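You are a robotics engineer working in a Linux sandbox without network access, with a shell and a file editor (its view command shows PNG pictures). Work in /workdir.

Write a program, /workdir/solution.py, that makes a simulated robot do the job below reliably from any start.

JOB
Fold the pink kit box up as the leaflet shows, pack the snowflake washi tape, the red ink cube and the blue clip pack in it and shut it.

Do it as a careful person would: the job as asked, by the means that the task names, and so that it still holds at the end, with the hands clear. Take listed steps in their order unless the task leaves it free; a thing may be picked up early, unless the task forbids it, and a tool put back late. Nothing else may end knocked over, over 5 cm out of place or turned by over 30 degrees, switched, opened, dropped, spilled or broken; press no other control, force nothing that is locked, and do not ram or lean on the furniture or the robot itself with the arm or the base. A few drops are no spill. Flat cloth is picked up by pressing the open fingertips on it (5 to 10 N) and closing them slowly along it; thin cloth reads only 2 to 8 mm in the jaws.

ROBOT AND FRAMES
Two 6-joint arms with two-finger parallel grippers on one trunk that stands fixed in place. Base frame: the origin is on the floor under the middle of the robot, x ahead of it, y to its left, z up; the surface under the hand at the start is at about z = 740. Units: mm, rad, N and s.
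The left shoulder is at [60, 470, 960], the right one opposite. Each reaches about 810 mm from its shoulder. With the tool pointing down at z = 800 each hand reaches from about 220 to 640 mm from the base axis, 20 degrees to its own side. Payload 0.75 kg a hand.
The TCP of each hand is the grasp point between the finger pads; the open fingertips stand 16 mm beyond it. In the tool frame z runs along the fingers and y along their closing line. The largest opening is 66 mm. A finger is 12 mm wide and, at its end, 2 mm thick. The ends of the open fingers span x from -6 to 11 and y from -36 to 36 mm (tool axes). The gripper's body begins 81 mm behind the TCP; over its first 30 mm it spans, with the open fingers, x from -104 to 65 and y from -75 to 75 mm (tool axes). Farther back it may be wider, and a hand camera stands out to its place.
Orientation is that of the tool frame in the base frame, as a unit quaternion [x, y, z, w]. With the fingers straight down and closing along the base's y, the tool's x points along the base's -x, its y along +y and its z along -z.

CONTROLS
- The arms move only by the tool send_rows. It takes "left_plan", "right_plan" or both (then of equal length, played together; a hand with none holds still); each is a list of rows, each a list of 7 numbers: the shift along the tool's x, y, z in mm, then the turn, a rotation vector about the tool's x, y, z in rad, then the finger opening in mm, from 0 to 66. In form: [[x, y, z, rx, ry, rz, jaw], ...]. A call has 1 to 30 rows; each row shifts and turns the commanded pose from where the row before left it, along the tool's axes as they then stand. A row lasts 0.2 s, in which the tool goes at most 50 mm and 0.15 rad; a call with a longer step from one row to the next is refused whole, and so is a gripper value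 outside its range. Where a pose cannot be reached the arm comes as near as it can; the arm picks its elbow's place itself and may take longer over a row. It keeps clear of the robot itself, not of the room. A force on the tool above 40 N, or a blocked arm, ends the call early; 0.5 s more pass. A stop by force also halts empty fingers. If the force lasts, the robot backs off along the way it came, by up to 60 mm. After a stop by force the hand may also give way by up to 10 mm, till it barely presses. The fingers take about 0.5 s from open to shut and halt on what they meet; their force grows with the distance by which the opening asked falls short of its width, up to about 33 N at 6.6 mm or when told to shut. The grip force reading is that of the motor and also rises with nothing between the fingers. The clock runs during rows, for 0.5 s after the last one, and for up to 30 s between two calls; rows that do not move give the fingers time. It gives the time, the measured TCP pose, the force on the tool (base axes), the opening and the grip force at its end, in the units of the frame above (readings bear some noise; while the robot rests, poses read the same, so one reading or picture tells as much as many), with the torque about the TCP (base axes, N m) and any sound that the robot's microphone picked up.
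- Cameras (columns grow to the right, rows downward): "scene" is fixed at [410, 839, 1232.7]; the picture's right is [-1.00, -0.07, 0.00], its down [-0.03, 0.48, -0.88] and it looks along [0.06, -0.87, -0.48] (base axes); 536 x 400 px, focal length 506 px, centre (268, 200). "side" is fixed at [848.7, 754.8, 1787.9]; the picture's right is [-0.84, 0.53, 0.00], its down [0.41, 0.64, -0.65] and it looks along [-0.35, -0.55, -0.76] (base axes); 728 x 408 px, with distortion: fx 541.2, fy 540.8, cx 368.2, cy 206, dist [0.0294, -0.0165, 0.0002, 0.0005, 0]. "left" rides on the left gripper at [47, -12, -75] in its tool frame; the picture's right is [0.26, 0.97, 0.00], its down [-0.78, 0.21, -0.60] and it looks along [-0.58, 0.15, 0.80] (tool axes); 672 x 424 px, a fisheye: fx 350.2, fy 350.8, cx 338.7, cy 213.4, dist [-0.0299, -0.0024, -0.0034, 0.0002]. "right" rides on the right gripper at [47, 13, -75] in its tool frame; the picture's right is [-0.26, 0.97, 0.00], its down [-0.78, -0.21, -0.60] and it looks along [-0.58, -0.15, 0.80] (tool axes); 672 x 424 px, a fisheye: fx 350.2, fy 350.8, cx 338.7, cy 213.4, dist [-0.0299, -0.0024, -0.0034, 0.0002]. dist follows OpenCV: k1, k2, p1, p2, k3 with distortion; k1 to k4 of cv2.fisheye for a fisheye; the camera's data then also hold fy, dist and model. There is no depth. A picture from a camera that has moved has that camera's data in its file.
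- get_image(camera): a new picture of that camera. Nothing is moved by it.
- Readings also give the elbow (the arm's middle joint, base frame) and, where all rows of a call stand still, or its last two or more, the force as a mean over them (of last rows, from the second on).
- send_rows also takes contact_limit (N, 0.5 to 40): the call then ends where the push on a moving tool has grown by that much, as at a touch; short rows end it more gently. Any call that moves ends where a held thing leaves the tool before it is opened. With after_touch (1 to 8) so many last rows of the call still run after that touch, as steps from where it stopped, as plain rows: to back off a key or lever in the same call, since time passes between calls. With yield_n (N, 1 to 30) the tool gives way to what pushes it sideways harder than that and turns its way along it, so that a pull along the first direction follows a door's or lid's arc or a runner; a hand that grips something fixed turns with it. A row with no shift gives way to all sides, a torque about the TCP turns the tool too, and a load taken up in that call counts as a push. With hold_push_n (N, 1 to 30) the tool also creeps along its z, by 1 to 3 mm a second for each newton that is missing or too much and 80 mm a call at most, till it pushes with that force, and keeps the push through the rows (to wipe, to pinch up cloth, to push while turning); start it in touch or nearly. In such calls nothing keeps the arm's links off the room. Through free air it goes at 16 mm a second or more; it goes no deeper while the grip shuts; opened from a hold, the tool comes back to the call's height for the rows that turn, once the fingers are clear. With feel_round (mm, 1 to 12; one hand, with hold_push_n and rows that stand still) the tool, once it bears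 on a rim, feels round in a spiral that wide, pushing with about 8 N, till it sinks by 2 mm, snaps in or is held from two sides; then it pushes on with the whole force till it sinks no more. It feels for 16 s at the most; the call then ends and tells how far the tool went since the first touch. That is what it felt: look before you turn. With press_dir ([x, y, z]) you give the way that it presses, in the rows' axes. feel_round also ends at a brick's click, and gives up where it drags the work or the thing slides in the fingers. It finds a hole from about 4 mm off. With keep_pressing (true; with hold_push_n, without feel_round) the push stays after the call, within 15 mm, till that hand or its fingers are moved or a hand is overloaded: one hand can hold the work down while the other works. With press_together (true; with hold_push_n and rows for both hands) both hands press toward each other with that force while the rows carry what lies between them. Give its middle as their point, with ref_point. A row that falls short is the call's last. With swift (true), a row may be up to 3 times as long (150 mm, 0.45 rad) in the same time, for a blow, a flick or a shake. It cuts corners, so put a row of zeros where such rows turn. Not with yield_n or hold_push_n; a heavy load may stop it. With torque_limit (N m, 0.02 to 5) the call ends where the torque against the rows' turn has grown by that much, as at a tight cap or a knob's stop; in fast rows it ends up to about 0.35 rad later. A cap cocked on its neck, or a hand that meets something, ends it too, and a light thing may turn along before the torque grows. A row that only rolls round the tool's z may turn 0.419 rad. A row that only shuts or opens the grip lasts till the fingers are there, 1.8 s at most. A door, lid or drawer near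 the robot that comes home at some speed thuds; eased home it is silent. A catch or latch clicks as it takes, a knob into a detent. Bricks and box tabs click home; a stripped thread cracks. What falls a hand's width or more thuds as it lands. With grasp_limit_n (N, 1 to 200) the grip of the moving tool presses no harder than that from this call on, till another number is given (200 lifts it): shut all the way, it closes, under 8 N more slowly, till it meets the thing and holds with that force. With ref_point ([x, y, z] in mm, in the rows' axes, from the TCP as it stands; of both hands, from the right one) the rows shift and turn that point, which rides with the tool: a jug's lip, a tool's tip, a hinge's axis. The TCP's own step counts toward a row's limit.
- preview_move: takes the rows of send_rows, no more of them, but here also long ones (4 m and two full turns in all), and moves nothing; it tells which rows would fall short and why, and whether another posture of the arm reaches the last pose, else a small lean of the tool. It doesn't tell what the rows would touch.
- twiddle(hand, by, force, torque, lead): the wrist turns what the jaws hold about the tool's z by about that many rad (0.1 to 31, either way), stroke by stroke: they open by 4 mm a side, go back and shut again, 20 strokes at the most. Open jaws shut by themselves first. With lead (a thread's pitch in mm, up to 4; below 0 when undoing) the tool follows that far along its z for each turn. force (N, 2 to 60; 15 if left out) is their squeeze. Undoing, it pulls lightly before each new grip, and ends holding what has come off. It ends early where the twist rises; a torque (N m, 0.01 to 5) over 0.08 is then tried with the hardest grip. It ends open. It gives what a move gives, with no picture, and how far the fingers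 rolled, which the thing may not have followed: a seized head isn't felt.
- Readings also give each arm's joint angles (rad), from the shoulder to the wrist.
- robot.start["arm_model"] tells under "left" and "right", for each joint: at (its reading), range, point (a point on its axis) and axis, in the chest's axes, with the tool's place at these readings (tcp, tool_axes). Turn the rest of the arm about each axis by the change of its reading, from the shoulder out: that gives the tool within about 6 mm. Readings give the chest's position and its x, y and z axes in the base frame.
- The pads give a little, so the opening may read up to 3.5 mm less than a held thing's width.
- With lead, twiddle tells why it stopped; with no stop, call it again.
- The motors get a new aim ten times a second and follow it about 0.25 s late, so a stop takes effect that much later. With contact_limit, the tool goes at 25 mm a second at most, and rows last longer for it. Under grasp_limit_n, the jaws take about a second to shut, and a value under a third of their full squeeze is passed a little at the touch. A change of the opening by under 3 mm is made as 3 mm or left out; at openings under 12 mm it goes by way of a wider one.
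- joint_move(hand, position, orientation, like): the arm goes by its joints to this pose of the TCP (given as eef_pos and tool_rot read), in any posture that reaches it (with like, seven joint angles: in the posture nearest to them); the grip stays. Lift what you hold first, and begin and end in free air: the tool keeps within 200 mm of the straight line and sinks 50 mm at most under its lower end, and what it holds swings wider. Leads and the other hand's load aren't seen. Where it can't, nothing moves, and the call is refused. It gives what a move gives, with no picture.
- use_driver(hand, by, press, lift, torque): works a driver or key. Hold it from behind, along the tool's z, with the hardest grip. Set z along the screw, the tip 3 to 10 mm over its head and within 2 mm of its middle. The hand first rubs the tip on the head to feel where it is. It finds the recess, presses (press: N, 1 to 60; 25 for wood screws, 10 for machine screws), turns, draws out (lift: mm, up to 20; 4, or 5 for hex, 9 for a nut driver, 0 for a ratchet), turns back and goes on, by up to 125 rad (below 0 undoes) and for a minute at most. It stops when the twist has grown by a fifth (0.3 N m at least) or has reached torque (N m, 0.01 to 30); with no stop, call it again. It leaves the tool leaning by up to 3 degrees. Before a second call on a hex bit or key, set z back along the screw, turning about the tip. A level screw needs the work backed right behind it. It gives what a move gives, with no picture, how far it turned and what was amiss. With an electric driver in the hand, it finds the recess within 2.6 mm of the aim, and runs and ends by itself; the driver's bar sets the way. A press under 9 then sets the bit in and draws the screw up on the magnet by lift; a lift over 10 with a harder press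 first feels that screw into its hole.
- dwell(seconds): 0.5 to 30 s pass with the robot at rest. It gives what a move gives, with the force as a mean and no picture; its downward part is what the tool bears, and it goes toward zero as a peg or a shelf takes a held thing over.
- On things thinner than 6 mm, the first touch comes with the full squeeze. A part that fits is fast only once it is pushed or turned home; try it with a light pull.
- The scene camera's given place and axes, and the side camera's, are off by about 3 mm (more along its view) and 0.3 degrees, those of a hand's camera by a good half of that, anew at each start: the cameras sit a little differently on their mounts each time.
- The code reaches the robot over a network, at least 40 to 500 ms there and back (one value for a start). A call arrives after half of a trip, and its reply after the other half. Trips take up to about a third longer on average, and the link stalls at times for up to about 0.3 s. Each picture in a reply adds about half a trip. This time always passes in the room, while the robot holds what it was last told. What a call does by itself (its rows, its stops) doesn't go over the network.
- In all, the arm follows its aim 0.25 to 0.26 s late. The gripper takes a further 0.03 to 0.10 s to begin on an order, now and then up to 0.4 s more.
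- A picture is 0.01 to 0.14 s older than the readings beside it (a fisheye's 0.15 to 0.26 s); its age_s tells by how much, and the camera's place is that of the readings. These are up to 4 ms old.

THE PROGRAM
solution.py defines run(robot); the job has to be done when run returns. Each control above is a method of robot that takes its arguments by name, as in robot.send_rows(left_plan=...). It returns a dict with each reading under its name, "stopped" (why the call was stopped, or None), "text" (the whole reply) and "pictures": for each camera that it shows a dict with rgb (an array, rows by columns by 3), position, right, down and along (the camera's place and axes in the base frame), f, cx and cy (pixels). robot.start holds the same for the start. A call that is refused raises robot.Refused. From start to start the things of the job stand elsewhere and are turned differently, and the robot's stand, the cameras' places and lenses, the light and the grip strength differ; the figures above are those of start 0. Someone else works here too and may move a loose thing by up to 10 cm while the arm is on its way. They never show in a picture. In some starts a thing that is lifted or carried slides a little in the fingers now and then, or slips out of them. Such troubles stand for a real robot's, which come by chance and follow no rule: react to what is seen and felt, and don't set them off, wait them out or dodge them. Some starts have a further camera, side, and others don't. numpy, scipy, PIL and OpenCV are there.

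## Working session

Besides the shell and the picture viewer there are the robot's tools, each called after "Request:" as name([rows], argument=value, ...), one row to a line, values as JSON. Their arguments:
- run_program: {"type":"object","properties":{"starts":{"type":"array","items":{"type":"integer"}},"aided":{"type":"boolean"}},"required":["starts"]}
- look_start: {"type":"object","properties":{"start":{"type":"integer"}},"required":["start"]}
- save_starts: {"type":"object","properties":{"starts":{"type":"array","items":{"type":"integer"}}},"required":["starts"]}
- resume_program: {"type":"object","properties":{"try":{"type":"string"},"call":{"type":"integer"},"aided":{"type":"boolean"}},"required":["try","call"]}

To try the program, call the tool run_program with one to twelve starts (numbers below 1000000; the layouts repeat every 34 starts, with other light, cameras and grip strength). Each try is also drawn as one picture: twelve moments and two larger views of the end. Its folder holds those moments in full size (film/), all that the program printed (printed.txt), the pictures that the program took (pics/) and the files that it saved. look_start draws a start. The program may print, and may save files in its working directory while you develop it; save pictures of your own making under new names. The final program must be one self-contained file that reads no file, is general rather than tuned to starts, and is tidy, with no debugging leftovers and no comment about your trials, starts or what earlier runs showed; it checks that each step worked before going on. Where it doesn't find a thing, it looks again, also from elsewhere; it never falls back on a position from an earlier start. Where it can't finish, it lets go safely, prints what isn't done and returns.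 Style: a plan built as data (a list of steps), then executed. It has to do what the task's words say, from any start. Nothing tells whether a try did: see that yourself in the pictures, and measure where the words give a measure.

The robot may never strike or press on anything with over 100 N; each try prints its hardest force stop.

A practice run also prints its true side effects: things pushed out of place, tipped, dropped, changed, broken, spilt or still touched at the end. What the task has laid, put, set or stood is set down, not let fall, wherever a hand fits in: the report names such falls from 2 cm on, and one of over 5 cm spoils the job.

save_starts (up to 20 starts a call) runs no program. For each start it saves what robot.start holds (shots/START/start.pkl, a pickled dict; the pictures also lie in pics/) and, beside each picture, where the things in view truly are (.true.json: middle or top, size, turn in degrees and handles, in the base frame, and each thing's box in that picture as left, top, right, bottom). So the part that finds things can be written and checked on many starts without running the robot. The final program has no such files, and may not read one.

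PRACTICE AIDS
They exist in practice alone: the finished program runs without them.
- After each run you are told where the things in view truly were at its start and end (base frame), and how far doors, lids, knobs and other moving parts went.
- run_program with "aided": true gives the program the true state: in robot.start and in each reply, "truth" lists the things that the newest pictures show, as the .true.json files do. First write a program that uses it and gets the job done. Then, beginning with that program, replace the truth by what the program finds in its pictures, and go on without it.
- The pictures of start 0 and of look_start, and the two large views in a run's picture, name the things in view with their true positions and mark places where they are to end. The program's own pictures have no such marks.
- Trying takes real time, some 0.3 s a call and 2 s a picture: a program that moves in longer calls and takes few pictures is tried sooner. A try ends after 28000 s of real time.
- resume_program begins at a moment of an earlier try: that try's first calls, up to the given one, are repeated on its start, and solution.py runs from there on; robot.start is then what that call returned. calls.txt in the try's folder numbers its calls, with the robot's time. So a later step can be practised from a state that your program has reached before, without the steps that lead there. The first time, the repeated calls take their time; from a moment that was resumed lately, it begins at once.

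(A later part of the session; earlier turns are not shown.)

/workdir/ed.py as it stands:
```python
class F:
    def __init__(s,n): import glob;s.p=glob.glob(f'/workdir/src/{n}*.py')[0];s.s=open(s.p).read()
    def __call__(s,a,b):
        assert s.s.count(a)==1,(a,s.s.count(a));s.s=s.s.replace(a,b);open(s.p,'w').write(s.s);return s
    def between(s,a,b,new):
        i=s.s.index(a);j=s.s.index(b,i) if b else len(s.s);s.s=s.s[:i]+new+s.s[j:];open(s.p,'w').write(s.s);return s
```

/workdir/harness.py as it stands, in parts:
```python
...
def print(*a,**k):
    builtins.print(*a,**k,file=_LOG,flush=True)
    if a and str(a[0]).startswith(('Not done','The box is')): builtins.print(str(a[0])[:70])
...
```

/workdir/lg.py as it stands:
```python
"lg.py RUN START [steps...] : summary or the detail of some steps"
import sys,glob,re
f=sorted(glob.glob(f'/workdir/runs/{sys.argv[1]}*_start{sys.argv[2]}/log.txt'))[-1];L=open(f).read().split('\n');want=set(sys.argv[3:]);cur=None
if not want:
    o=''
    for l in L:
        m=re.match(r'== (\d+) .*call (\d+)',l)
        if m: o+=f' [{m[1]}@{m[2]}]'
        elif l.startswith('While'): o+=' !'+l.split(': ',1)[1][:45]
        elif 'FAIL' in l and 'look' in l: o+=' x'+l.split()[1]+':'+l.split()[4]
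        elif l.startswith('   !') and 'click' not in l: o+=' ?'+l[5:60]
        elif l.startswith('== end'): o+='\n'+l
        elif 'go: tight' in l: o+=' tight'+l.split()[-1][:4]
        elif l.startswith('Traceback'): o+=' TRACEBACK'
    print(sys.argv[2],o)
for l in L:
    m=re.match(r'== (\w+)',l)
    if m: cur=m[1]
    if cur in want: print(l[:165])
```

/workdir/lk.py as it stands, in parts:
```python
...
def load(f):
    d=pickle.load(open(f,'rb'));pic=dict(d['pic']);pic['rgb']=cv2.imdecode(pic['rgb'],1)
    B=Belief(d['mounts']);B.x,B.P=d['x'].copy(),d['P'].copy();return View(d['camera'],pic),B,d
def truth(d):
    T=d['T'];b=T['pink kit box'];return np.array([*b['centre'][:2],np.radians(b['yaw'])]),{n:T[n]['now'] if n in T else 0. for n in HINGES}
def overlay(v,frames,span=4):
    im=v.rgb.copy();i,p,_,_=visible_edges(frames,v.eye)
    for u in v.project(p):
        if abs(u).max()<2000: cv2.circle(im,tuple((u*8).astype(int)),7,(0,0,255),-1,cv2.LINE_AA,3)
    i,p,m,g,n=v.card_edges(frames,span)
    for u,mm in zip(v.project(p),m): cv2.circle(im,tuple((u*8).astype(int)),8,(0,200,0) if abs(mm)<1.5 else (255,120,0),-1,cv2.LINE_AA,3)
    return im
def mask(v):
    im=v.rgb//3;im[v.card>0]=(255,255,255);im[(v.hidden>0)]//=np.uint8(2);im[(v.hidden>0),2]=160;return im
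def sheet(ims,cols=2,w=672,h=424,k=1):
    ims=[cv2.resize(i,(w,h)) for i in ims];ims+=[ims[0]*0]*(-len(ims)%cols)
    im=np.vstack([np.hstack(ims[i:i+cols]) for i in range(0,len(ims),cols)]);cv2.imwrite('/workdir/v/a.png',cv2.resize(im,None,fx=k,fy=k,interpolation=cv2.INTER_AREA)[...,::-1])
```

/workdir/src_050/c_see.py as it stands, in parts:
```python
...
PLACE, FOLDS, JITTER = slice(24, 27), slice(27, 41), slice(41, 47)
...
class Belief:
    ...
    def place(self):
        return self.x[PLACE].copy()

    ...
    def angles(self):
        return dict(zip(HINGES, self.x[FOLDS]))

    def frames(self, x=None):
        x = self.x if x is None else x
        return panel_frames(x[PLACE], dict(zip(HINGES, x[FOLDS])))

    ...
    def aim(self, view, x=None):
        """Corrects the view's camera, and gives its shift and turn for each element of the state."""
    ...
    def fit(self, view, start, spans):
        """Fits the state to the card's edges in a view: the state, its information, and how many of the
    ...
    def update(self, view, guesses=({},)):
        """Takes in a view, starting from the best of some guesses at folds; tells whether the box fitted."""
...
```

```bash
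cd /workdir; python lg.py 050 5 17 18 19 20 24 | cut -c1-220 | head -150
```

```text
== 17 fold the back wall up: call 397 t 936 real 1043
   plan 16 left ('back wall', 1, 0)
   look 400 left FAIL 11/67 s0 [1.1 3.9 0.7] wt=89/80 iw=90/99 bw=50/45 lid=0/6
   look 402 left FAIL 170/289 s1 [1.1 3.9 0.7] wt=89/80 iw=90/99 bw=50/45 lid=0/6
While trying to fold the back wall up: the box is not where it was
   look 411 scene ok 124/136 s3 [-4.   5.8  0. ] wt=89/80 iw=90/99 bw=50/45 lid=0/6
   look 411 side ok 277/321 s2 [-0.8  4.2  0.5] wt=89/80 iw=90/99 bw=50/45 lid=0/6
   look 413 left ok 177/290 s1 [1.8 3.1 0.7] wt=89/80 iw=91/99 lid=0/6
   plan 14 left ('back wall', 1, 0)
   look 415 left FAIL 12/69 s0 [1.8 3.1 0.7] wt=89/80 iw=91/99 lid=0/6
   look 417 left ok 183/293 s1 [2.5 2.5 0.8] wt=89/80 iw=91/99 lid=0/6
422 press_dow:1062 r 348,9,2 fw=91 wt=86 iw=93 bw=44 lid=6 |@-3,-43,51 e -3,2,-0 F -4,-5,19 o19.5
   look 423 left FAIL 11/61 s0 [2.5 2.5 0.8] bw=49/43 lid=0/6
425 swing_lid:1514 l 348,9,2 wt=90 rbe=89 iw=90 bw=85 lbe=89 lid=9 |@-8,85,66 e -8,-2,-0 F -1,3,2 o55.9
426 swing_lid:1514 l 348,9,2 bw=91 lid=44 |@-4,57,55 e -4,4,-2 F -1,6,3 o55.9
427 swing_lid:1514 l 348,9,2 lid=59 |@-6,48,55 e -6,2,-1 F 1,2,-1 o55.9
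429 leave_lid:1523 l 349,9,2 rbe=86 lbe=86 lid=31 |@-2,202,118 e -2,-1,-3 F 2,-0,-2 o55.9
   look 433 right ok 148/159 s1 [2.7 2.7 0.9] 
433 -> done 349,9,2 fw=89 bw=48
== 18 fold the left lid wing: call 433 t 1033 real 1124
437 carry_tra:1210 r 348,10,2  |@-1,-62,30 e -1,1,-1 F 0,-1,3 o8.6
438 carry_tra:1212 r 334,55,1  |@-15,-15,30 e -2,-3,-2 F -3,-5,0 o8.6
   look 441 right ok 185/199 s1 [2.3 3.4 0.6] 
   plan 26 left ('left lid wing', 1, 30)
   look 444 left FAIL 68/119 s0 [2.3 3.4 0.6] 
   look 446 left ok 148/212 s2 [2.  2.6 0.7] 
451 press_dow:1062 r 334,55,1 wt=90 iw=89 |@-2,-44,51 e -2,0,0 F -2,-1,17 o20.3
   look 452 left FAIL 49/103 s0 [2.  3.6 0.7] 
454 turn_roun:1401 l 334,55,1 fw=91 bw=46 llw=0 |@-108,120,125 e -4,3,-3 F -1,1,2 o1.8
456 turn_roun:1403 l 333,56,2 bw=44 ls=89 llw=145 lid=29 flap=-12 |@-44,105,130 e -1,0,-2 F 2,-1,-0 o2.6
458 turn_roun:1406 l 334,57,1 fw=90 llw=92 lid=32 flap=-0 |@-71,87,134 e -1,1,-2 F 3,-4,-0 o1.8
   look 462 left ok 186/267 s2 [2.9 3.  1.4] llw=92/85
   look 465 right ok 128/178 s1 [3.  3.2 1.2] llw=92/85
465 -> done 334,57,1 llw=85
== 19 fold the right lid wing: call 465 t 1117 real 1206
   plan 26 left ('right lid wing', -1, 30)
   look 468 left FAIL 42/85 s0 [3.  3.2 1.2] llw=92/85
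   look 470 left ok 192/295 s2 [2.1 2.5 0.8] 
475 press_dow:1062 r 334,57,1 fw=90 lfe=90 |@-2,-43,51 e -2,1,-0 F -1,-2,16 o20.0
   look 476 left FAIL 39/82 s0 [2.1 2.5 0.8] 
478 turn_roun:1401 l 334,57,1 rlw=-0 |@103,123,124 e -1,-0,-2 F 6,-3,-0 o1.8
480 turn_roun:1403 l 334,58,2 rlw=154 lid=26 flap=-24 |@44,113,129 e 2,3,-1 F 3,-4,-2 o2.1
482 turn_roun:1406 l 334,58,4 fw=90 wt=92 iw=87 rlw=96 lid=31 flap=1 |@65,92,133 e -5,-1,-1 F -5,5,2 o1.8
   look 486 left FAIL 114/193 s4 [ 2.1  1.5 -2.2] 
   re-anchor [  0.6  23.9 -45.7  -3.6  16.9  -4.4]
   look 489 right ok 138/147 s6 [2.4 2.3 0.6] 
489 -> done 334,58,4 bw=47 lfe=90 rlw=91
== 20 fold the lid flap: call 489 t 1181 real 1272
   plan 30 left ('lid flap', 1, 0)
   look 492 left ok 122/154 s0 [2.8 1.1 0.6] 
496 press_dow:1062 r 334,58,4  |@0,-41,51 e 0,3,-0 F -2,-2,16 o20.3
   look 497 left ok 110/144 s0 [2.9 1.1 0.6] 
499 fold_flap:1446 l 334,58,4 fw=91 lfe=91 flap=-1 |@-1,131,170 e -1,1,-1 F 1,0,2 o1.8
500 fold_flap:1448 l 334,58,4 lbe=85 lid=30 flap=100 |@-1,195,102 e -1,0,-2 F -2,3,2 o1.8
502 fold_flap:1452 l 334,58,4 lid=32 flap=57 |@-1,125,162 e -1,1,-2 F -1,3,-1 o39.8
   look 508 right ok 183/186 s7 [3.2 3.1 0.7] lid=25/30
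508 -> done 334,58,4 fw=89 rbe=85 bw=31 lfe=90 lid=30
== 24 shut the lid: call 564 t 1330 real 1401
567 carry_tra:1210 r 348,14,3 iw=89 bw=30 |@1,-65,31 e 1,-2,-1 F -1,-2,2 o8.6
568 carry_tra:1212 r 335,57,1 z2 t0  |@-11,-22,32 e -1,-3,1 F -2,-2,0 o8.6
   look 571 right ok 248/263 s2 [1.6 4.8 0.6] 
   plan 26 left ('left lid wing', 1, 30)
   look 574 left ok 183/266 s2 [3.  4.8 0.9] 
578 press_dow:1062 r 335,57,1 fw=90 wt=92 iw=87 |@-0,-45,51 e -0,-1,-0 F -1,-2,16 o20.0
   look 579 left ok 175/227 s1 [3.3 4.5 0.9] 
581 turn_roun:1401 l 334,58,2 lid=29 |@-77,131,120 e -1,2,-3 F 0,1,1 o1.8
582 turn_roun:1403 l 335,58,2 bw=27 llw=156 flap=-16 |@-46,151,108 e -5,2,-3 F -1,3,3 o3.4
584 turn_roun:1406 l 335,59,1 llw=100 flap=8 |@-67,129,122 e -0,1,-1 F 3,-2,0 o1.8
   look 588 left ok 206/319 s3 [2.8 3.1 0.7] lid=23/29 llw=98/93 flap=56/8
   look 591 right ok 124/188 s2 [3.  3.2 0.5] lid=22/29 flap=56/8
   plan 1 left ('back wall', 1, 0)
   look 594 left FAIL 0/54 s0 [3.  3.2 0.5] lid=22/29 flap=56/8
   look 596 left FAIL 155/319 s1 [3.  3.2 0.5] lid=22/29 flap=56/8
While trying to shut the lid: the box is not where it was
   look 605 scene ok 107/139 s5 [-4.3  3.   1. ] lid=20/29 flap=43/8
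   look 605 side ok 297/376 s7 [-2.6  0.9  0.5] lid=23/29 flap=21/8
   re-anchor [ -8.9  19.5 -43.   -1.   24.   -1.4]
   look 607 left FAIL 107/309 s3 [-2.6  0.9  0.5] lid=23/29 flap=21/8
   look 609 left FAIL 48/97 s1 [-2.6  0.9  0.5] lid=23/29 flap=21/8
   look 612 right ok 310/327 s3 [1.4 3.9 0.8] flap=55/8
   plan 8 left ('back wall', 1, 0)
   look 615 left FAIL 15/48 s1 [1.4 3.9 0.8] flap=55/8
   look 617 left ok 198/322 s1 [3.  2.6 0.6] flap=55/8
622 press_dow:1062 r 335,59,1 bw=30 llw=93 |@-1,-43,52 e -1,1,0 F -1,-0,15 o19.8
   look 623 left FAIL 13/48 s2 [3.  2.6 0.6] flap=55/8
625 swing_lid:1514 l 335,59,1 rbe=88 bw=75 lbe=88 lid=48 |@-1,71,61 e -1,-2,-1 F -2,2,2 o55.9
626 swing_lid:1514 l 335,59,1 rbe=89 bw=88 lbe=89 lid=52 |@0,53,55 e 0,-1,-1 F -3,2,2 o55.9
627 swing_lid:1514 l 335,59,1 bw=90 lid=60 |@1,48,54 e 1,1,-3 F -1,2,-1 o55.6
630 tuck_flap:1538 l 335,54,1 fw=89 lid=62 |@1,45,54 e 1,-1,-1 F 0,2,0 o55.6
632 tuck_flap:1541 r 336,53,2 flap=9 |@-6,-44,73 e -6,6,1 F -2,-2,1 o0.0
633 tuck_flap:1544 l 336,53,2 lid=64 flap=5 |@0,40,55 e 0,-5,3 F -2,3,3 o55.6
634 tuck_flap:1544 l 336,53,2 lid=71 flap=-13 |@1,39,51 e 1,-5,2 F -1,3,4 o55.9
635 tuck_flap:1544 l 336,53,2 lid=75 flap=-23 |@-0,38,49 e -0,-6,3 F -1,3,6 o55.9
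636 tuck_flap:1546 l 336,53,2 bw=89 lid=80 flap=-20 |@0,40,47 e 0,-3,1 F -2,1,5 o56.2
637 tuck_flap:1547 r 336,53,2 bw=90 flap=-41 |@1,-86,95 e 1,1,-2 F 2,0,-4 o0.0
638 tuck_flap:1548 l 336,53,2 bw=87 lid=90 flap=-6 |@-0,42,40 e -0,-1,-1 F -2,1,3 o55.9
639 shut_lid:1562 l 336,53,2 bw=89 |@1,41,39 e 1,-2,1 F -4,3,6 o55.9
640 shut_lid:1564 r 336,53,2  |@-1,-28,64 e -1,4,3 F -1,-2,2 o20.0
641 shut_lid:1565 r 336,53,2  |@-2,-28,58 e -2,3,2 F -2,-1,2 o20.0
   look 649 right ok 205/256 s6 [1.8 3.8 0.1] bw=57/62 lid=43/52 flap=17/3
   plan 27 left ('lid flap', 1, -22)
   look 652 left FAIL 71/136 s0 [1.8 3.8 0.1] bw=57/51 lid=43/52 flap=17/3
   look 654 left FAIL 76/189 s1 [1.8 3.8 0.1] bw=57/51 lid=43/52 flap=17/3
While trying to fold the lid flap: the box is not where it was
   look 663 scene FAIL 84/143 s4 [ 0.  -8.   5.1] bw=57/51 lid=43/52
   look 663 side ok 295/339 s5 [ 2.7 -1.3 -0.2] flap=8/3
   look 665 left FAIL 70/149 s0 [ 2.7 -1.3 -0.2] flap=8/3
   look 667 left FAIL 67/179 s0 [ 2.7 -1.3 -0.2] flap=8/3
   look 670 right ok 143/152 s3 [ 1.2  2.2 -0.1] flap=9/3
   plan 27 left ('lid flap', 1, -22)
   look 673 left FAIL 76/138 s0 [ 1.2  2.2 -0.1] flap=9/3
   look 675 left FAIL 71/165 s1 [ 1.2  2.2 -0.1] flap=9/3
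While trying to fold the lid flap: the box is not where it was
   look 684 scene FAIL 83/149 s5 [ 0.  -4.   4.9] 
   look 684 side ok 292/331 s2 [ 1.9 -0.4 -0.4] 
   look 686 left FAIL 55/146 s0 [ 1.9 -0.4 -0.4] 
   look 688 left FAIL 62/163 s0 [ 1.9 -0.4 -0.4] 
   look 691 right ok 182/195 s3 [ 0.3  1.9 -0.2] flap=8/3
   plan 27 left ('lid flap', 1, -22)
   look 694 left FAIL 68/133 s0 [ 0.3  1.9 -0.2] flap=8/3
   look 696 left FAIL 67/167 s2 [ 0.3  1.9 -0.2] flap=8/3
While trying to fold the lid flap: the box is not where it was
   look 705 scene FAIL 91/158 s4 [ 0.  -4.   4.8] 
   look 705 side ok 298/336 s1 [ 2.   0.2 -0.4] 
   look 707 left FAIL 68/152 s1 [ 2.   0.2 -0.4] 
   look 709 left FAIL 61/171 s0 [ 2.   0.2 -0.4] 
   look 712 right ok 185/192 s2 [ 0.5  1.7 -0.2] 
   plan 27 left ('lid flap', 1, -22)
   look 715 left FAIL 72/130 s0 [ 0.5  1.7 -0.2] 
   look 717 left FAIL 57/139 s1 [ 0.5  1.7 -0.2] 
While trying to fold the lid flap: the box is not where it was
718 -> FAILED 336,52,2 rbe=87 bw=51 lbe=87 lid=52 flap=3
Not done: shut the lid; push the box out of the board's way; slide the board back
```

```bash
cd /workdir; cat > t29.py <<'E'
from lk import *
ims=[]
for n in sys.argv[2:]:
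    f=glob.glob(f'runs/{sys.argv[1]}*/look_{int(n):04d}_*.pkl')[0]
    v,B,d=load(f);B.aim(v);ims+=[overlay(v,B.frames(),8),mask(v)]
sheet(ims,k=0.85)
E
python t29.py 050_start5 400 402 675
```

```text
(no output)
```

View /workdir/v/a.png

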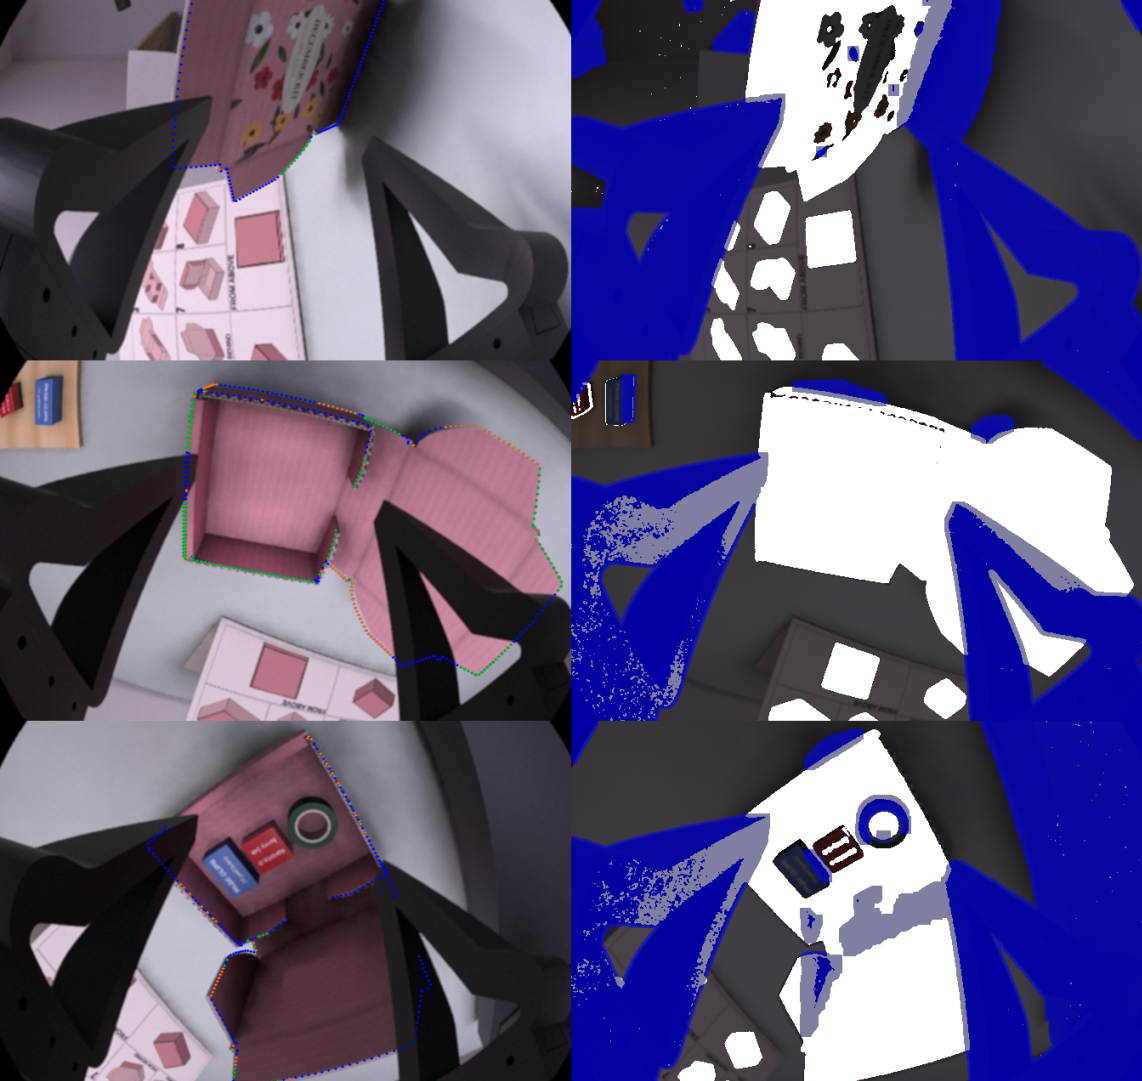

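```bash
cd /workdir; cat > t30.py <<'E'
"regression on saved looks: prints pass counts"
from lk import *
from multiprocessing import Pool
def one(f):
    v,B,d=load(f);ok=B.update(v,d['guesses']);p,a=truth(d)
    e=np.hypot(*(B.place[:2]-p[:2]));w=max(abs(B.angles[n]-a[n]) for n in ('back wall','lid','lid flap','left lid wing','right lid wing','left side','right side','front wall'))
    return f[5:],ok,B.quality,round(e,1),round(w)
if __name__=='__main__':
    cv2.setNumThreads(1)
    fs=sorted(f for r in sys.argv[2:] for f in glob.glob(f'runs/{r}*/look_*.pkl'))
    R=Pool(8).map(one,fs);pickle.dump(R,open(f'/tmp/{sys.argv[1]}.pkl','wb'))
    print(len(R),'ok',sum(r[1] for r in R),'ratio',np.mean([r[2][0]/max(1,r[2][1]) for r in R]).round(3),'err',np.mean([r[3] for r in R if r[1]]).round(2),'w>10',sum(r[4]>10 for r in R if r[1]))
E
nproc; time OMP_NUM_THREADS=1 python t30.py a 049 050
python - <<'E'
from ed import F
f=F('c_')
f("""        self.pink = r + 0.7 * b - 1.7 * g
        self.bright = np.maximum(r, g)
        hue = self.pink / (r + 25)
        neutral = np.median(np.r_[hue[(hue < 0.1) & (g > 110)], 0.0])
""","""        pink = r + 0.7 * b - 1.7 * g
        hue = pink / (r + 25)
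        neutral = np.median(np.r_[hue[(hue < 0.1) & (g > 110)], 0.0])
        self.pink, self.bright = pink - np.float32(neutral) * (r + 25), np.maximum(r, g)
""")
E
OMP_NUM_THREADS=1 python t30.py b 049 050
```

```text
2
320 ok 209 ratio 0.659 err 4.08 w>10 44
320 ok 227 ratio 0.674 err 4.02 w>10 41
real	0m23.082s
user	0m44.567s
sys	0m0.605s
```

```bash
cd /workdir; python - <<'E'
import pickle
a=pickle.load(open('/tmp/a.pkl','rb'));b=pickle.load(open('/tmp/b.pkl','rb'))
print('lost',[(x[0],x[2],y[2]) for x,y in zip(a,b) if x[1] and not y[1]])
for y in b:
    if not y[1]: print(y[0].replace('look_','').replace('.pkl','').replace('_start',':'),'%d/%d'%y[2],end='; ')
E
python t29.py 050_start5 400 402 675
```

```text
lost [('049_start1/look_0357_left.pkl', (50, 61), (27, 59)), ('049_start1/look_0491_right.pkl', (52, 81), (47, 81)), ('049_start13/look_0554_scene.pkl', (139, 228), (123, 217)), ('049_start13/look_0554_side.pkl', (164, 268), (154, 268)), ('049_start2/look_0591_scene.pkl', (158, 230), (112, 223)), ('050_start4/look_0452_right.pkl', (64, 99), (59, 120)), ('050_start5/look_0605_scene.pkl', (107, 139), (87, 151)), ('050_start5/look_0612_right.pkl', (310, 327), (191, 342)), ('050_start6/look_0349_left.pkl', (48, 68), (38, 68)), ('050_start6/look_0354_left.pkl', (48, 67), (32, 67)), ('050_start7/look_0156_right.pkl', (85, 132), (77, 134))]
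049:0/0518_scene 50/225; 049:0/0518_side 65/267; 049:0/0520_left 23/161; 049:0/0522_left 24/195; 049:0/0525_right 25/163; 049:0/0527_right 49/107; 049:0/0536_scene 120/282; 049:0/0536_side 87/259; 049:0/0538_left 63/229; 049:1/0357_left 27/59; 049:1/0491_right 47/81; 049:1/0538_scene 53/225; 049:1/0538_side 32/263; 049:1/0540_left 32/199; 049:1/0542_left 34/159; 049:1/0545_right 11/158; 049:1/0547_right 17/175; 049:1/0556_scene 97/294; 049:1/0556_side 149/252; 049:1/0565_scene 135/288; 049:10/0058_right 17/134; 049:10/0147_scene 161/289; 049:10/0203_scene 101/205; 049:10/0587_scene 0/0; 049:10/0587_side 0/10; 049:10/0589_right 0/126; 049:10/0591_right 0/39; 049:10/0594_left 0/0; 049:10/0596_left 0/5; 049:10/0605_scene 0/0; 049:10/0605_side 0/0; 049:10/0607_right 0/79; 049:10/0609_right 0/65; 049:10/0612_left 0/0; 049:10/0615_left 0/0; 049:10/0621_scene 0/0; 049:10/0621_side 0/36; 049:10/0623_right 0/89; 049:10/0625_right 0/87; 049:10/0628_left 0/15; 049:10/0630_left 0/16; 049:10/0639_scene 0/0; 049:10/0639_side 0/0; 049:10/0641_right 0/32; 049:10/0643_right 0/40; 049:10/0646_left 0/16; 049:10/0649_left 0/35; 049:10/0655_scene 0/114; 049:10/0655_side 0/0; 049:10/0657_left 0/175; 049:10/0659_left 0/237; 049:10/0662_right 0/0; 049:10/0665_right 0/0; 049:13/0554_scene 123/217; 049:13/0554_side 154/268; 049:2/0576_scene 0/0; 049:2/0576_side 0/0; 049:2/0578_left 0/222; 049:2/0580_left 0/218; 049:2/0583_right 0/0; 049:2/0585_right 0/0; 049:2/0591_scene 112/223; 049:3/0522_scene 53/131; 049:3/0522_side 166/304; 049:3/0526_left 6/39; 049:3/0528_left 55/153; 049:3/0534_scene 57/105; 049:3/0534_side 174/392; 049:3/0576_scene 68/125; 049:3/0576_side 133/358; 050:14/0496_right 48/82; 050:33/0076_scene 29/277; 050:33/0078_left 7/195; 050:33/0522_right 34/109; 050:33/0554_right 34/118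; 050:33/0583_right 30/129; 050:33/0612_right 45/123; 050:33/0641_right 34/127; 050:4/0452_right 59/120; 050:5/0423_left 36/66; 050:5/0594_left 7/52; 050:5/0605_scene 87/151; 050:5/0607_left 140/314; 050:5/0609_left 70/130; 050:5/0612_right 191/342; 050:5/0684_scene 87/154; 050:5/0705_scene 91/158; 050:6/0349_left 38/68; 050:6/0354_left 32/67; 050:6/0484_right 49/100; 050:7/0156_right 77/134; 050:9/0613_side 131/223; 050:9/0630_side 130/224; 
```

View /workdir/v/a.png

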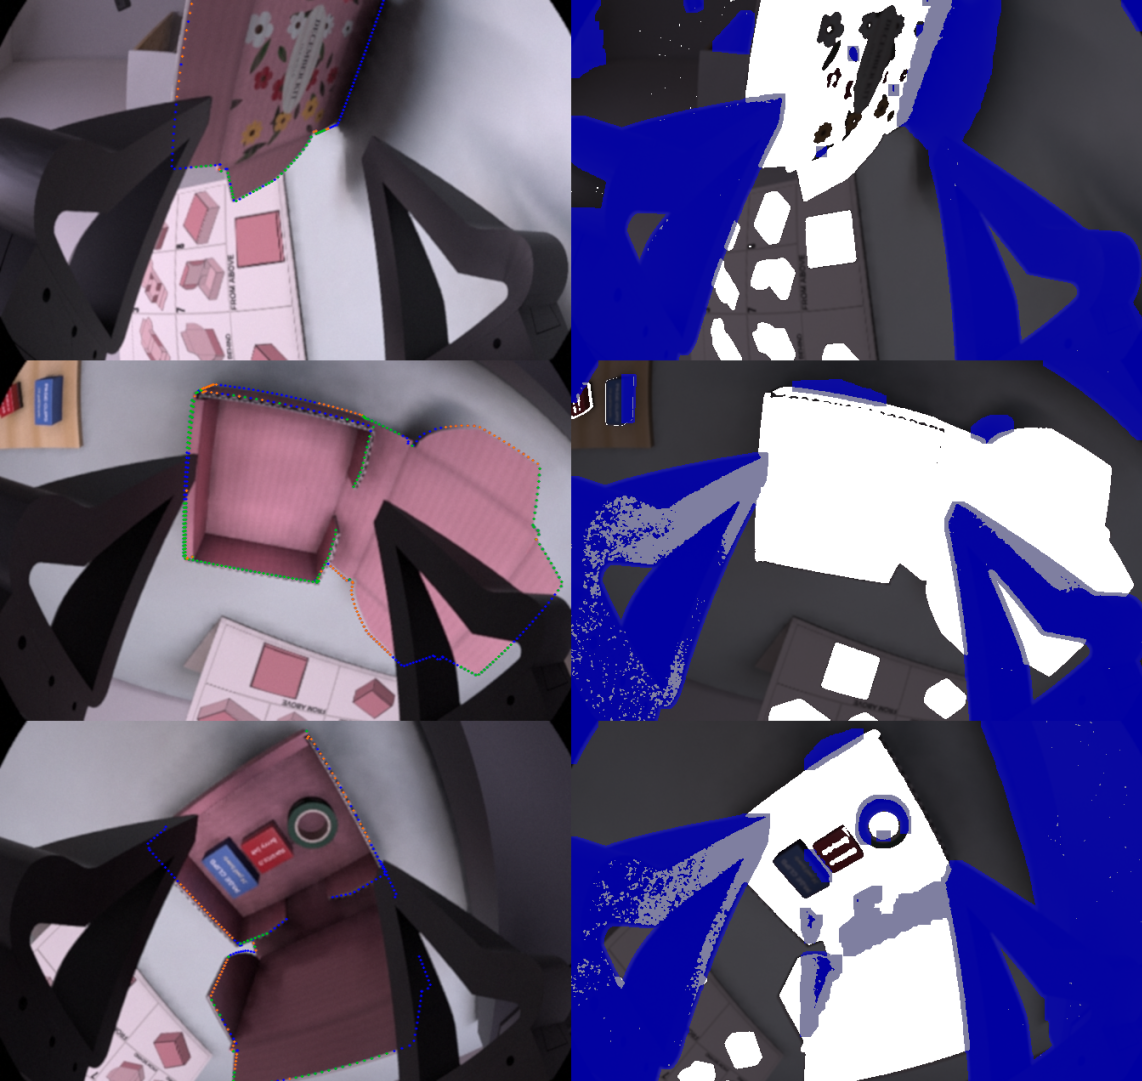

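```bash
cd /workdir; cat > t29.py <<'E'
from lk import *
ims=[]
for a in sys.argv[1:]:
    r,s,n=a.split(':')
    f=glob.glob(f'runs/{r}_start{s}/look_{int(n):04d}_*.pkl')[0]
    v,B,d=load(f);x0=B.x.copy()
    x,_,g,c=B.fit(v,B.x,(48, 40, 32, 24, 18, 12, 8, 5, 4, 4));B.aim(v,x)
    r,g_,b=v.smooth.transpose(2,0,1);hue=(r+.7*b-1.7*g_)/(r+25)
    print(a,g,c,'neutral',np.median(np.r_[hue[(hue < 0.1) & (g_ > 110)], 0.0]).round(3),x[FOLDS]-np.array(list(truth(d)[1].values())))
    ims+=[overlay(v,B.frames(x),4),np.dstack([np.clip(v.pink*2+60,0,255).astype(np.uint8)]*3)]
sheet(ims,k=0.85)
E
python t29.py 050:5:612 049:1:357 050:6:354
```

```text
050:5:612 270 324 neutral -0.065 [-0.3 -0.6  0.4  0.4  0.8  0.6 -1.  -3.8  4.4  0.8 -3.8 -0.5  0.   9.5]
049:1:357 28 59 neutral -0.131 [ 0.   0.1  0.4  0.4  0.8  0.3 -0.5  5.7 -5.2 10.  -9.9 -1.2 -1.2 -1.3]
050:6:354 32 67 neutral -0.068 [  0.    0.   -0.8  -0.7   0.5  -0.1  -1.6   3.   -2.6  10.4 -12.4  -1.3  -1.2  -1.5]
```

View /workdir/v/a.png

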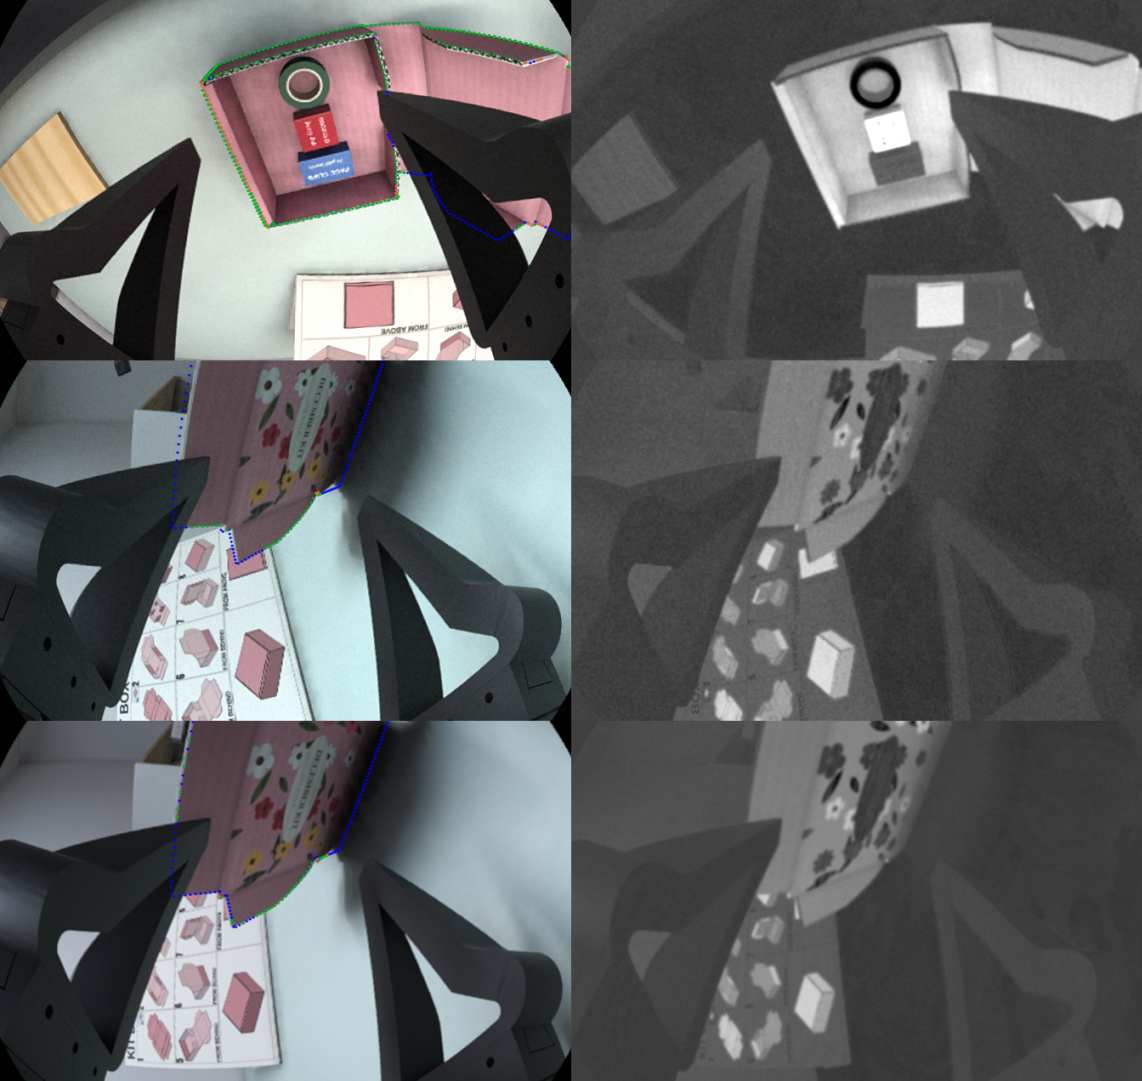

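```bash
cd /workdir; cp src/c_see.py /tmp/c_see.py
for v in "max(neutral, 0)" "neutral + 0.06" "neutral + 0.1" "neutral + 0.14" "np.clip(neutral + 0.1, 0.06, 0.17)"; do
sed "s/np.float32(neutral)/np.float32($v)/" /tmp/c_see.py > src/c_see.py; echo "$v"; OMP_NUM_THREADS=1 python t30.py c 049 050; done; cp /tmp/c_see.py src/c_see.py
```

```text
max(neutral, 0)
320 ok 234 ratio 0.692 err 4.0 w>10 48
neutral + 0.06
320 ok 235 ratio 0.703 err 4.01 w>10 45
neutral + 0.1
320 ok 239 ratio 0.714 err 3.97 w>10 44
neutral + 0.14
320 ok 238 ratio 0.711 err 3.95 w>10 43
np.clip(neutral + 0.1, 0.06, 0.17)
320 ok 238 ratio 0.713 err 3.95 w>10 43
```

```bash
cd /workdir; python - <<'E'
from ed import F
f=F('c_')
f.between("        pink = r + 0.7 * b - 1.7 * g","        dark = (self.bright","""        hue = (r + 0.7 * b - 1.7 * g) / (r + 25)
        neutral = np.median(np.r_[hue[(hue < 0.1) & (g > 110)], 0.0])
        washed_out = np.interp(np.minimum(r, b), (244, 253), (1, 0.15))
        self.hue = (hue - np.clip(neutral + 0.1, 0.06, 0.17) * washed_out).astype(np.float32)
        self.pink, self.bright = self.hue * (r + 25), np.maximum(r, g)
""")
E
sed -n 12,30p src/c_see.py; OMP_NUM_THREADS=1 python t30.py b 049 050; python - <<'E'
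import pickle
a=pickle.load(open('/tmp/a.pkl','rb'));b=pickle.load(open('/tmp/b.pkl','rb'))
print('lost',[(x[0],x[2],y[2]) for x,y in zip(a,b) if x[1] and not y[1]])
for y in b:
    if not y[1] and y[0].startswith('050'): print(y[0].replace('look_','').replace('.pkl','').replace('_start',':'),'%d/%d'%y[2],end='; ')
print()
print([(y[0].replace('look_','').replace('.pkl','').replace('_start',':'),y[4]) for y in b if y[1] and y[4]>10 and y[0].startswith('050')])
E
```

```text
        self.focal = np.array([picture["f"], picture.get("fy", picture["f"])], float)
        self.centre = np.array([picture["cx"], picture["cy"]], float)
        self.smooth = cv2.GaussianBlur(self.rgb.astype(np.float32), (0, 0), 0.7)
        r, g, b = self.smooth.transpose(2, 0, 1)
        hue = (r + 0.7 * b - 1.7 * g) / (r + 25)
        neutral = np.median(np.r_[hue[(hue < 0.1) & (g > 110)], 0.0])
        washed_out = np.interp(np.minimum(r, b), (244, 253), (1, 0.15))
        self.hue = (hue - np.clip(neutral + 0.1, 0.06, 0.17) * washed_out).astype(np.float32)
        self.pink, self.bright = self.hue * (r + 25), np.maximum(r, g)
        dark = (self.bright < 75) & (self.hue < 0.12) | (self.bright < 45)
        dark = cv2.morphologyEx(dark.astype(np.uint8), cv2.MORPH_OPEN, np.ones((7, 7), np.uint8))
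        self.hidden = cv2.dilate(dark, np.ones((7, 7), np.uint8)).astype(np.float32)
        self.card = ((self.hue > 0) & (g > 0.4 * r) & (r > 0.9 * b)).astype(np.float32)
        self.ratios = np.log((r + 8) / (g + 8)), np.log((b + 8) / (g + 8))

    def project(self, points):
        c = (np.asarray(points, float) - self.eye) @ self.axes
        k = self.data.get("dist")
        if self.data.get("model") == "fisheye":
320 ok 237 ratio 0.712 err 4.13 w>10 43
lost [('049_start10/look_0079_scene.pkl', (178, 282), (105, 279)), ('049_start13/look_0554_side.pkl', (164, 268), (166, 358)), ('050_start4/look_0452_right.pkl', (64, 99), (60, 121)), ('050_start5/look_0605_scene.pkl', (107, 139), (84, 153))]
050:14/0496_right 49/82; 050:33/0076_scene 30/278; 050:33/0078_left 7/195; 050:33/0522_right 35/112; 050:33/0554_right 30/116; 050:33/0583_right 29/130; 050:33/0612_right 46/125; 050:33/0641_right 34/124; 050:4/0452_right 60/121; 050:5/0594_left 7/52; 050:5/0605_scene 84/153; 050:5/0609_left 95/192; 050:5/0663_scene 74/137; 050:9/0613_side 129/224; 050:9/0630_side 129/223; 
[('050:11/0534_right', 21), ('050:12/0522_right', 23), ('050:12/0528_right', 24), ('050:33/0392_left', 12), ('050:33/0397_left', 15), ('050:33/0402_left', 15), ('050:5/0588_left', 48), ('050:5/0591_right', 48), ('050:5/0596_left', 47), ('050:5/0605_side', 12), ('050:5/0607_left', 14), ('050:5/0612_right', 46), ('050:5/0615_left', 40), ('050:5/0617_left', 46), ('050:5/0623_left', 35), ('050:5/0654_left', 11), ('050:6/0349_left', 12), ('050:6/0354_left', 12), ('050:6/0558_right', 23), ('050:7/0366_left', 11), ('050:7/0371_left', 11), ('050:7/0572_right', 21), ('050:7/0578_right', 22), ('050:8/0541_right', 23), ('050:9/0582_right', 25), ('050:9/0596_scene', 25), ('050:9/0596_side', 25), ('050:9/0598_left', 25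), ('050:9/0613_scene', 25), ('050:9/0615_left', 25), ('050:9/0630_scene', 25), ('050:9/0632_left', 25)]
```

```bash
cd /workdir; for d in runs/049_start* runs/050_start*; do echo "$(basename $d) $(grep -E 'turn_roun:14(03|04)|turn_roun:13[0-9][0-9]' $d/log.txt | grep -oE '[lr]lw=1[0-9][0-9]' | tr '\n' ' ') | $(grep -E '^== end' $d/log.txt | cut -c8-160)"; done
```

```text
049_start0 llw=154 rlw=153  |  call 553 t 1379 real 1582 fw=89 wt=92 iw=88 lfe=90 ls=90 rfe=90 rs=90 bw=88 lbe=89 rbe=89 llw=90 lid=95 flap=84 rlw=90
049_start1 llw=151 rlw=154  |  call 580 t 1278 real 1532 rs=90 rfe=90 fw=89 wt=93 rbe=89 iw=86 bw=88 ls=90 lfe=90 lbe=89 rlw=90 llw=88 lid=96 flap=84
049_start10 llw=152 rlw=154  |  call 670 t 1513 real 1732 rfe=90 rbe=89 rs=90 fw=89 wt=94 iw=85 rlw=90 bw=88 lfe=90 ls=90 lbe=89 llw=88 lid=96 flap=84
049_start13 llw=154 rlw=153  |  call 575 t 1350 real 1595 lid=95 bw=87 rlw=90 llw=90 rbe=89 flap=85 lbe=89 rs=90 ls=90 fw=89 rfe=90 wt=87 iw=93 lfe=90
049_start2 llw=152 rlw=155  |  call 619 t 1574 real 1770 fw=89 wt=90 iw=89 lfe=90 rfe=90 ls=90 rs=90 bw=87 lbe=89 rbe=89 llw=89 lid=94 flap=86 rlw=91
049_start3 llw=155 rlw=154  |  call 591 t 1413 real 1680 ls=90 lfe=90 lbe=89 fw=89 wt=93 bw=88 iw=86 llw=90 rs=90 lid=96 flap=84 rlw=90 rbe=89 rfe=90
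050_start11 llw=151 rlw=154  |  call 553 t 1431 real 1514 rfe=90 rs=90 fw=89 wt=92 lfe=90 iw=87 ls=90 bw=87 rbe=89 lbe=89 llw=88 lid=93 flap=86 rlw=90
050_start12 llw=151 rlw=154  |  call 540 t 1323 real 1394 fw=89 lfe=90 wt=93 ls=90 iw=86 rfe=90 rs=90 lbe=89 bw=87 rbe=89 lid=92 llw=89 flap=87 rlw=90
050_start14 llw=149 rlw=153  |  call 587 t 1311 real 1427 lfe=90 fw=89 ls=89 wt=90 iw=90 lbe=89 rfe=90 bw=87 rs=89 rbe=89 llw=88 lid=93 flap=86 rlw=90
050_start33 llw=155 rlw=154  |  call 649 t 1714 real 1762 fw=89 wt=89 iw=90 lfe=90 ls=90 rfe=90 rs=89 bw=28 lbe=86 rbe=86 lid=30 llw=91 rlw=90 flap=56
050_start4 llw=155 rlw=153  |  call 550 t 1275 real 1368 lfe=90 fw=89 wt=88 iw=91 ls=89 rfe=90 rs=89 lbe=89 bw=87 rbe=89 llw=90 lid=88 flap=91 rlw=89
050_start5 llw=145 rlw=154 llw=156  |  call 722 t 1686 real 1709 rs=90 rfe=90 fw=89 wt=93 rbe=87 iw=86 bw=51 ls=90 lfe=90 lbe=87 rlw=91 llw=92 lid=52 flap=3
050_start6 llw=152 rlw=154  |  call 570 t 1257 real 1351 lfe=90 ls=90 wt=92 fw=89 iw=87 lbe=89 bw=87 rfe=90 rs=90 llw=88 lid=92 flap=88 rbe=89 rlw=89
050_start7 llw=154 rlw=154  |  call 590 t 1425 real 1475 fw=89 wt=93 ls=90 lfe=90 iw=86 rs=90 rfe=90 bw=87 lbe=89 rbe=89 lid=94 llw=90 flap=86 rlw=90
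050_start8 llw=151 rlw=154  |  call 553 t 1242 real 1337 lfe=90 ls=89 fw=89 wt=87 iw=92 lbe=89 bw=87 rfe=90 rs=89 llw=88 lid=92 flap=88 rlw=90 rbe=89
050_start9 llw=154 rlw=153  |  call 644 t 1432 real 1497 ls=90 bw=87 lbe=89 fw=89 lfe=90 rs=90 wt=92 rbe=89 lid=94 iw=87 llw=90 rfe=90 rlw=89 flap=85 ocs=-0
```

```bash
cd /workdir; grep -h "spot.*board" runs/050_start*/log.txt | cut -c1-100 | head -120
```

```text
   spot 24 scene board ok 0.64/0.51 [ -4.  -18.  179.7] [370, -150, 744]
   spot 26 right board ok 0.84/0.49 [  4.   -2.  179.7] [370, -150, 744]
   spot 28 right board ok 0.83/0.54 [  4.   -2.  180.6] [370, -150, 744]
   spot 35 right board ok 0.84/0.55 [  4.   -2.4 180. ] [372, -304, 744]
   spot 42 right board ok 0.83/0.57 [  3.   -2.2 181.1] [373, -329, 744]
   spot 537 right board ok 0.82/0.43 [ 15.   37.8 180.1] [373, -329, 744]
   spot 544 right board ok 0.98/0.56 [  4.   1. 180.] [360, -201, 744]
   spot 551 right board ok 0.99/0.52 [  4.   0. 180.] [366, -154, 744]
   spot 24 scene board ok 0.75/0.67 [ 5.   4.  -0.2] [425, -138, 744]
   spot 26 right board ok 0.78/0.61 [ 9.   2.  -0.2] [425, -138, 744]
   spot 28 right board ok 0.77/0.60 [ 9.   2.  -0.2] [425, -138, 744]
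   spot 35 right board ok 0.69/0.49 [ 9.   1.1 -0.2] [427, -331, 744]
   spot 531 right board ok 0.89/0.52 [ 9.   3.1 -0.2] [427, -331, 744]
   spot 538 right board ok 0.92/0.59 [ 9.   4.  -0.2] [425, -138, 744]
   spot 24 scene board ok 0.70/0.39 [-6.  12.   0.5] [374, -80, 744]
   spot 26 right board ok 0.67/0.46 [-6.  -2.  -0.5] [374, -80, 744]
   spot 28 right board ok 0.68/0.47 [-6.  -2.  -0.5] [374, -80, 744]
   spot 35 right board ok 0.68/0.50 [-7.  -3.3 -0.5] [377, -270, 744]
   spot 578 right board ok 0.93/0.56 [-9.  -1.3 -0.5] [377, -270, 744]
   spot 585 right board ok 0.80/0.46 [-7.  -2.   0.4] [373, -80, 744]
   spot 24 scene board ok 0.70/0.59 [ 0.   2.  -0.2] [474, -14, 744]
   spot 26 right board ok 0.74/0.65 [-2.   0.  -1.1] [474, -14, 744]
   spot 28 right board ok 0.71/0.63 [-2.   0.  -1.1] [474, -14, 744]
   spot 36 right board ok 0.56/0.56 [-3.  -2.  -0.7] [475, -292, 744]
   spot 52 right board ok 0.73/0.62 [-4.  -2.  -0.7] [476, -292, 744]
   spot 55 right board ok 0.73/0.62 [-4.  -2.  -0.7] [476, -292, 744]
   spot 62 right board ok 0.54/0.49 [ 9.  41.8  0.2] [477, -330, 744]
   spot 69 right board ok 0.66/0.48 [  65.  -123.3 -146.9] [479, -380, 744]
   spot 24 scene board ok 0.70/0.57 [-1. -1.  0.] [339, -197, 744]
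   spot 26 right board ok 0.74/0.53 [-1. -1.  0.] [339, -197, 744]
   spot 28 right board ok 0.74/0.52 [-3. -1.  0.] [339, -197, 744]
   spot 35 right board ok 0.63/0.39 [ 1.  29.8 -1.2] [341, -317, 744]
   spot 42 right board ok 0.79/0.60 [-5.   0.5 -0.2] [341, -351, 744]
   spot 534 right board ok 0.71/0.38 [ 4.  41.5 -1.1] [340, -350, 744]
   spot 541 right board ok 0.91/0.58 [-3.   1.  -1.2] [337, -239, 744]
   spot 548 right board ok 0.82/0.53 [-2.   1.  -1.2] [340, -199, 744]
   spot 24 scene board ok 0.61/0.47 [-7.   5.   0.5] [297, -213, 744]
   spot 26 right board ok 0.79/0.63 [1.  3.  0.5] [297, -213, 744]
   spot 28 right board ok 0.78/0.61 [1.  3.  0.5] [297, -213, 744]
   spot 36 right board ok 0.78/0.62 [ 2.   4.1 -0.2] [298, -311, 744]
   spot 44 right board ok 0.79/0.64 [ 2.   4.4 -0.2] [300, -325, 744]
   spot 24 scene board ok 0.55/0.42 [  5.  -10.    0.1] [347, -242, 744]
   spot 26 right board ok 0.75/0.57 [1.  0.  0.1] [347, -242, 744]
   spot 28 right board ok 0.75/0.59 [1.  0.  0.1] [347, -242, 744]
   spot 35 right board ok 0.70/0.49 [ 1.  -3.1 -0.1] [351, -326, 744]
   spot 561 right board ok 0.80/0.43 [ 1.  -3.1 -0.1] [351, -326, 744]
   spot 568 right board ok 0.90/0.62 [2.  0.  0.9] [344, -242, 744]
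   spot 24 scene board ok 0.71/0.56 [ 3.  -3.   0.4] [399, -125, 744]
   spot 26 right board ok 0.77/0.53 [-5.   1.   0.4] [399, -125, 744]
   spot 28 right board ok 0.80/0.57 [-5.   1.   0.4] [399, -125, 744]
   spot 35 right board ok 0.79/0.56 [-4.   1.4  0.5] [400, -336, 744]
   spot 581 right board ok 0.83/0.43 [-2.   3.4  0.5] [400, -336, 744]
   spot 588 right board ok 0.95/0.55 [-4.   2.   0.5] [396, -124, 744]
   spot 24 scene board ok 0.74/0.43 [  0.  -10.  179.7] [404, -126, 744]
   spot 26 right board ok 0.71/0.49 [ -2.    0.  179.7] [404, -126, 744]
   spot 28 right board ok 0.73/0.51 [ -2.    0.  179.7] [404, -126, 744]
   spot 35 right board ok 0.70/0.45 [-18.   22.9 180.2] [396, -317, 744]
   spot 42 right board ok 0.60/0.36 [ -1.    1.6 180.1] [397, -355, 744]
   spot 544 right board ok 0.89/0.46 [ -1.    2.6 180.1] [397, -356, 744]
   spot 551 right board ok 0.82/0.49 [ -3.    2.  180.1] [401, -126, 744]
   spot 24 scene board ok 0.66/0.35 [  1.    8.  180.6] [357, -80, 744]
   spot 26 right board ok 0.73/0.60 [ -1.   -4.  179.6] [357, -80, 744]
   spot 28 right board ok 0.71/0.58 [ -1.   -4.  179.6] [357, -80, 744]
   spot 35 right board ok 0.68/0.41 [  60.  -375.7   65.2] [366, -156, 744]
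   spot 585 right board ok 0.62/0.43 [  22.  -307.7  131.5] [422, -244, 744]
   spot 601 right board ok 0.78/0.35 [  52.  -381.7  237.5] [422, -244, 744]
   spot 618 right board ok 0.69/0.39 [  24.  -417.7  221.3] [422, -244, 744]
   spot 635 right board ok 0.74/0.36 [  48.  -491.7   86.6] [422, -244, 744]
```

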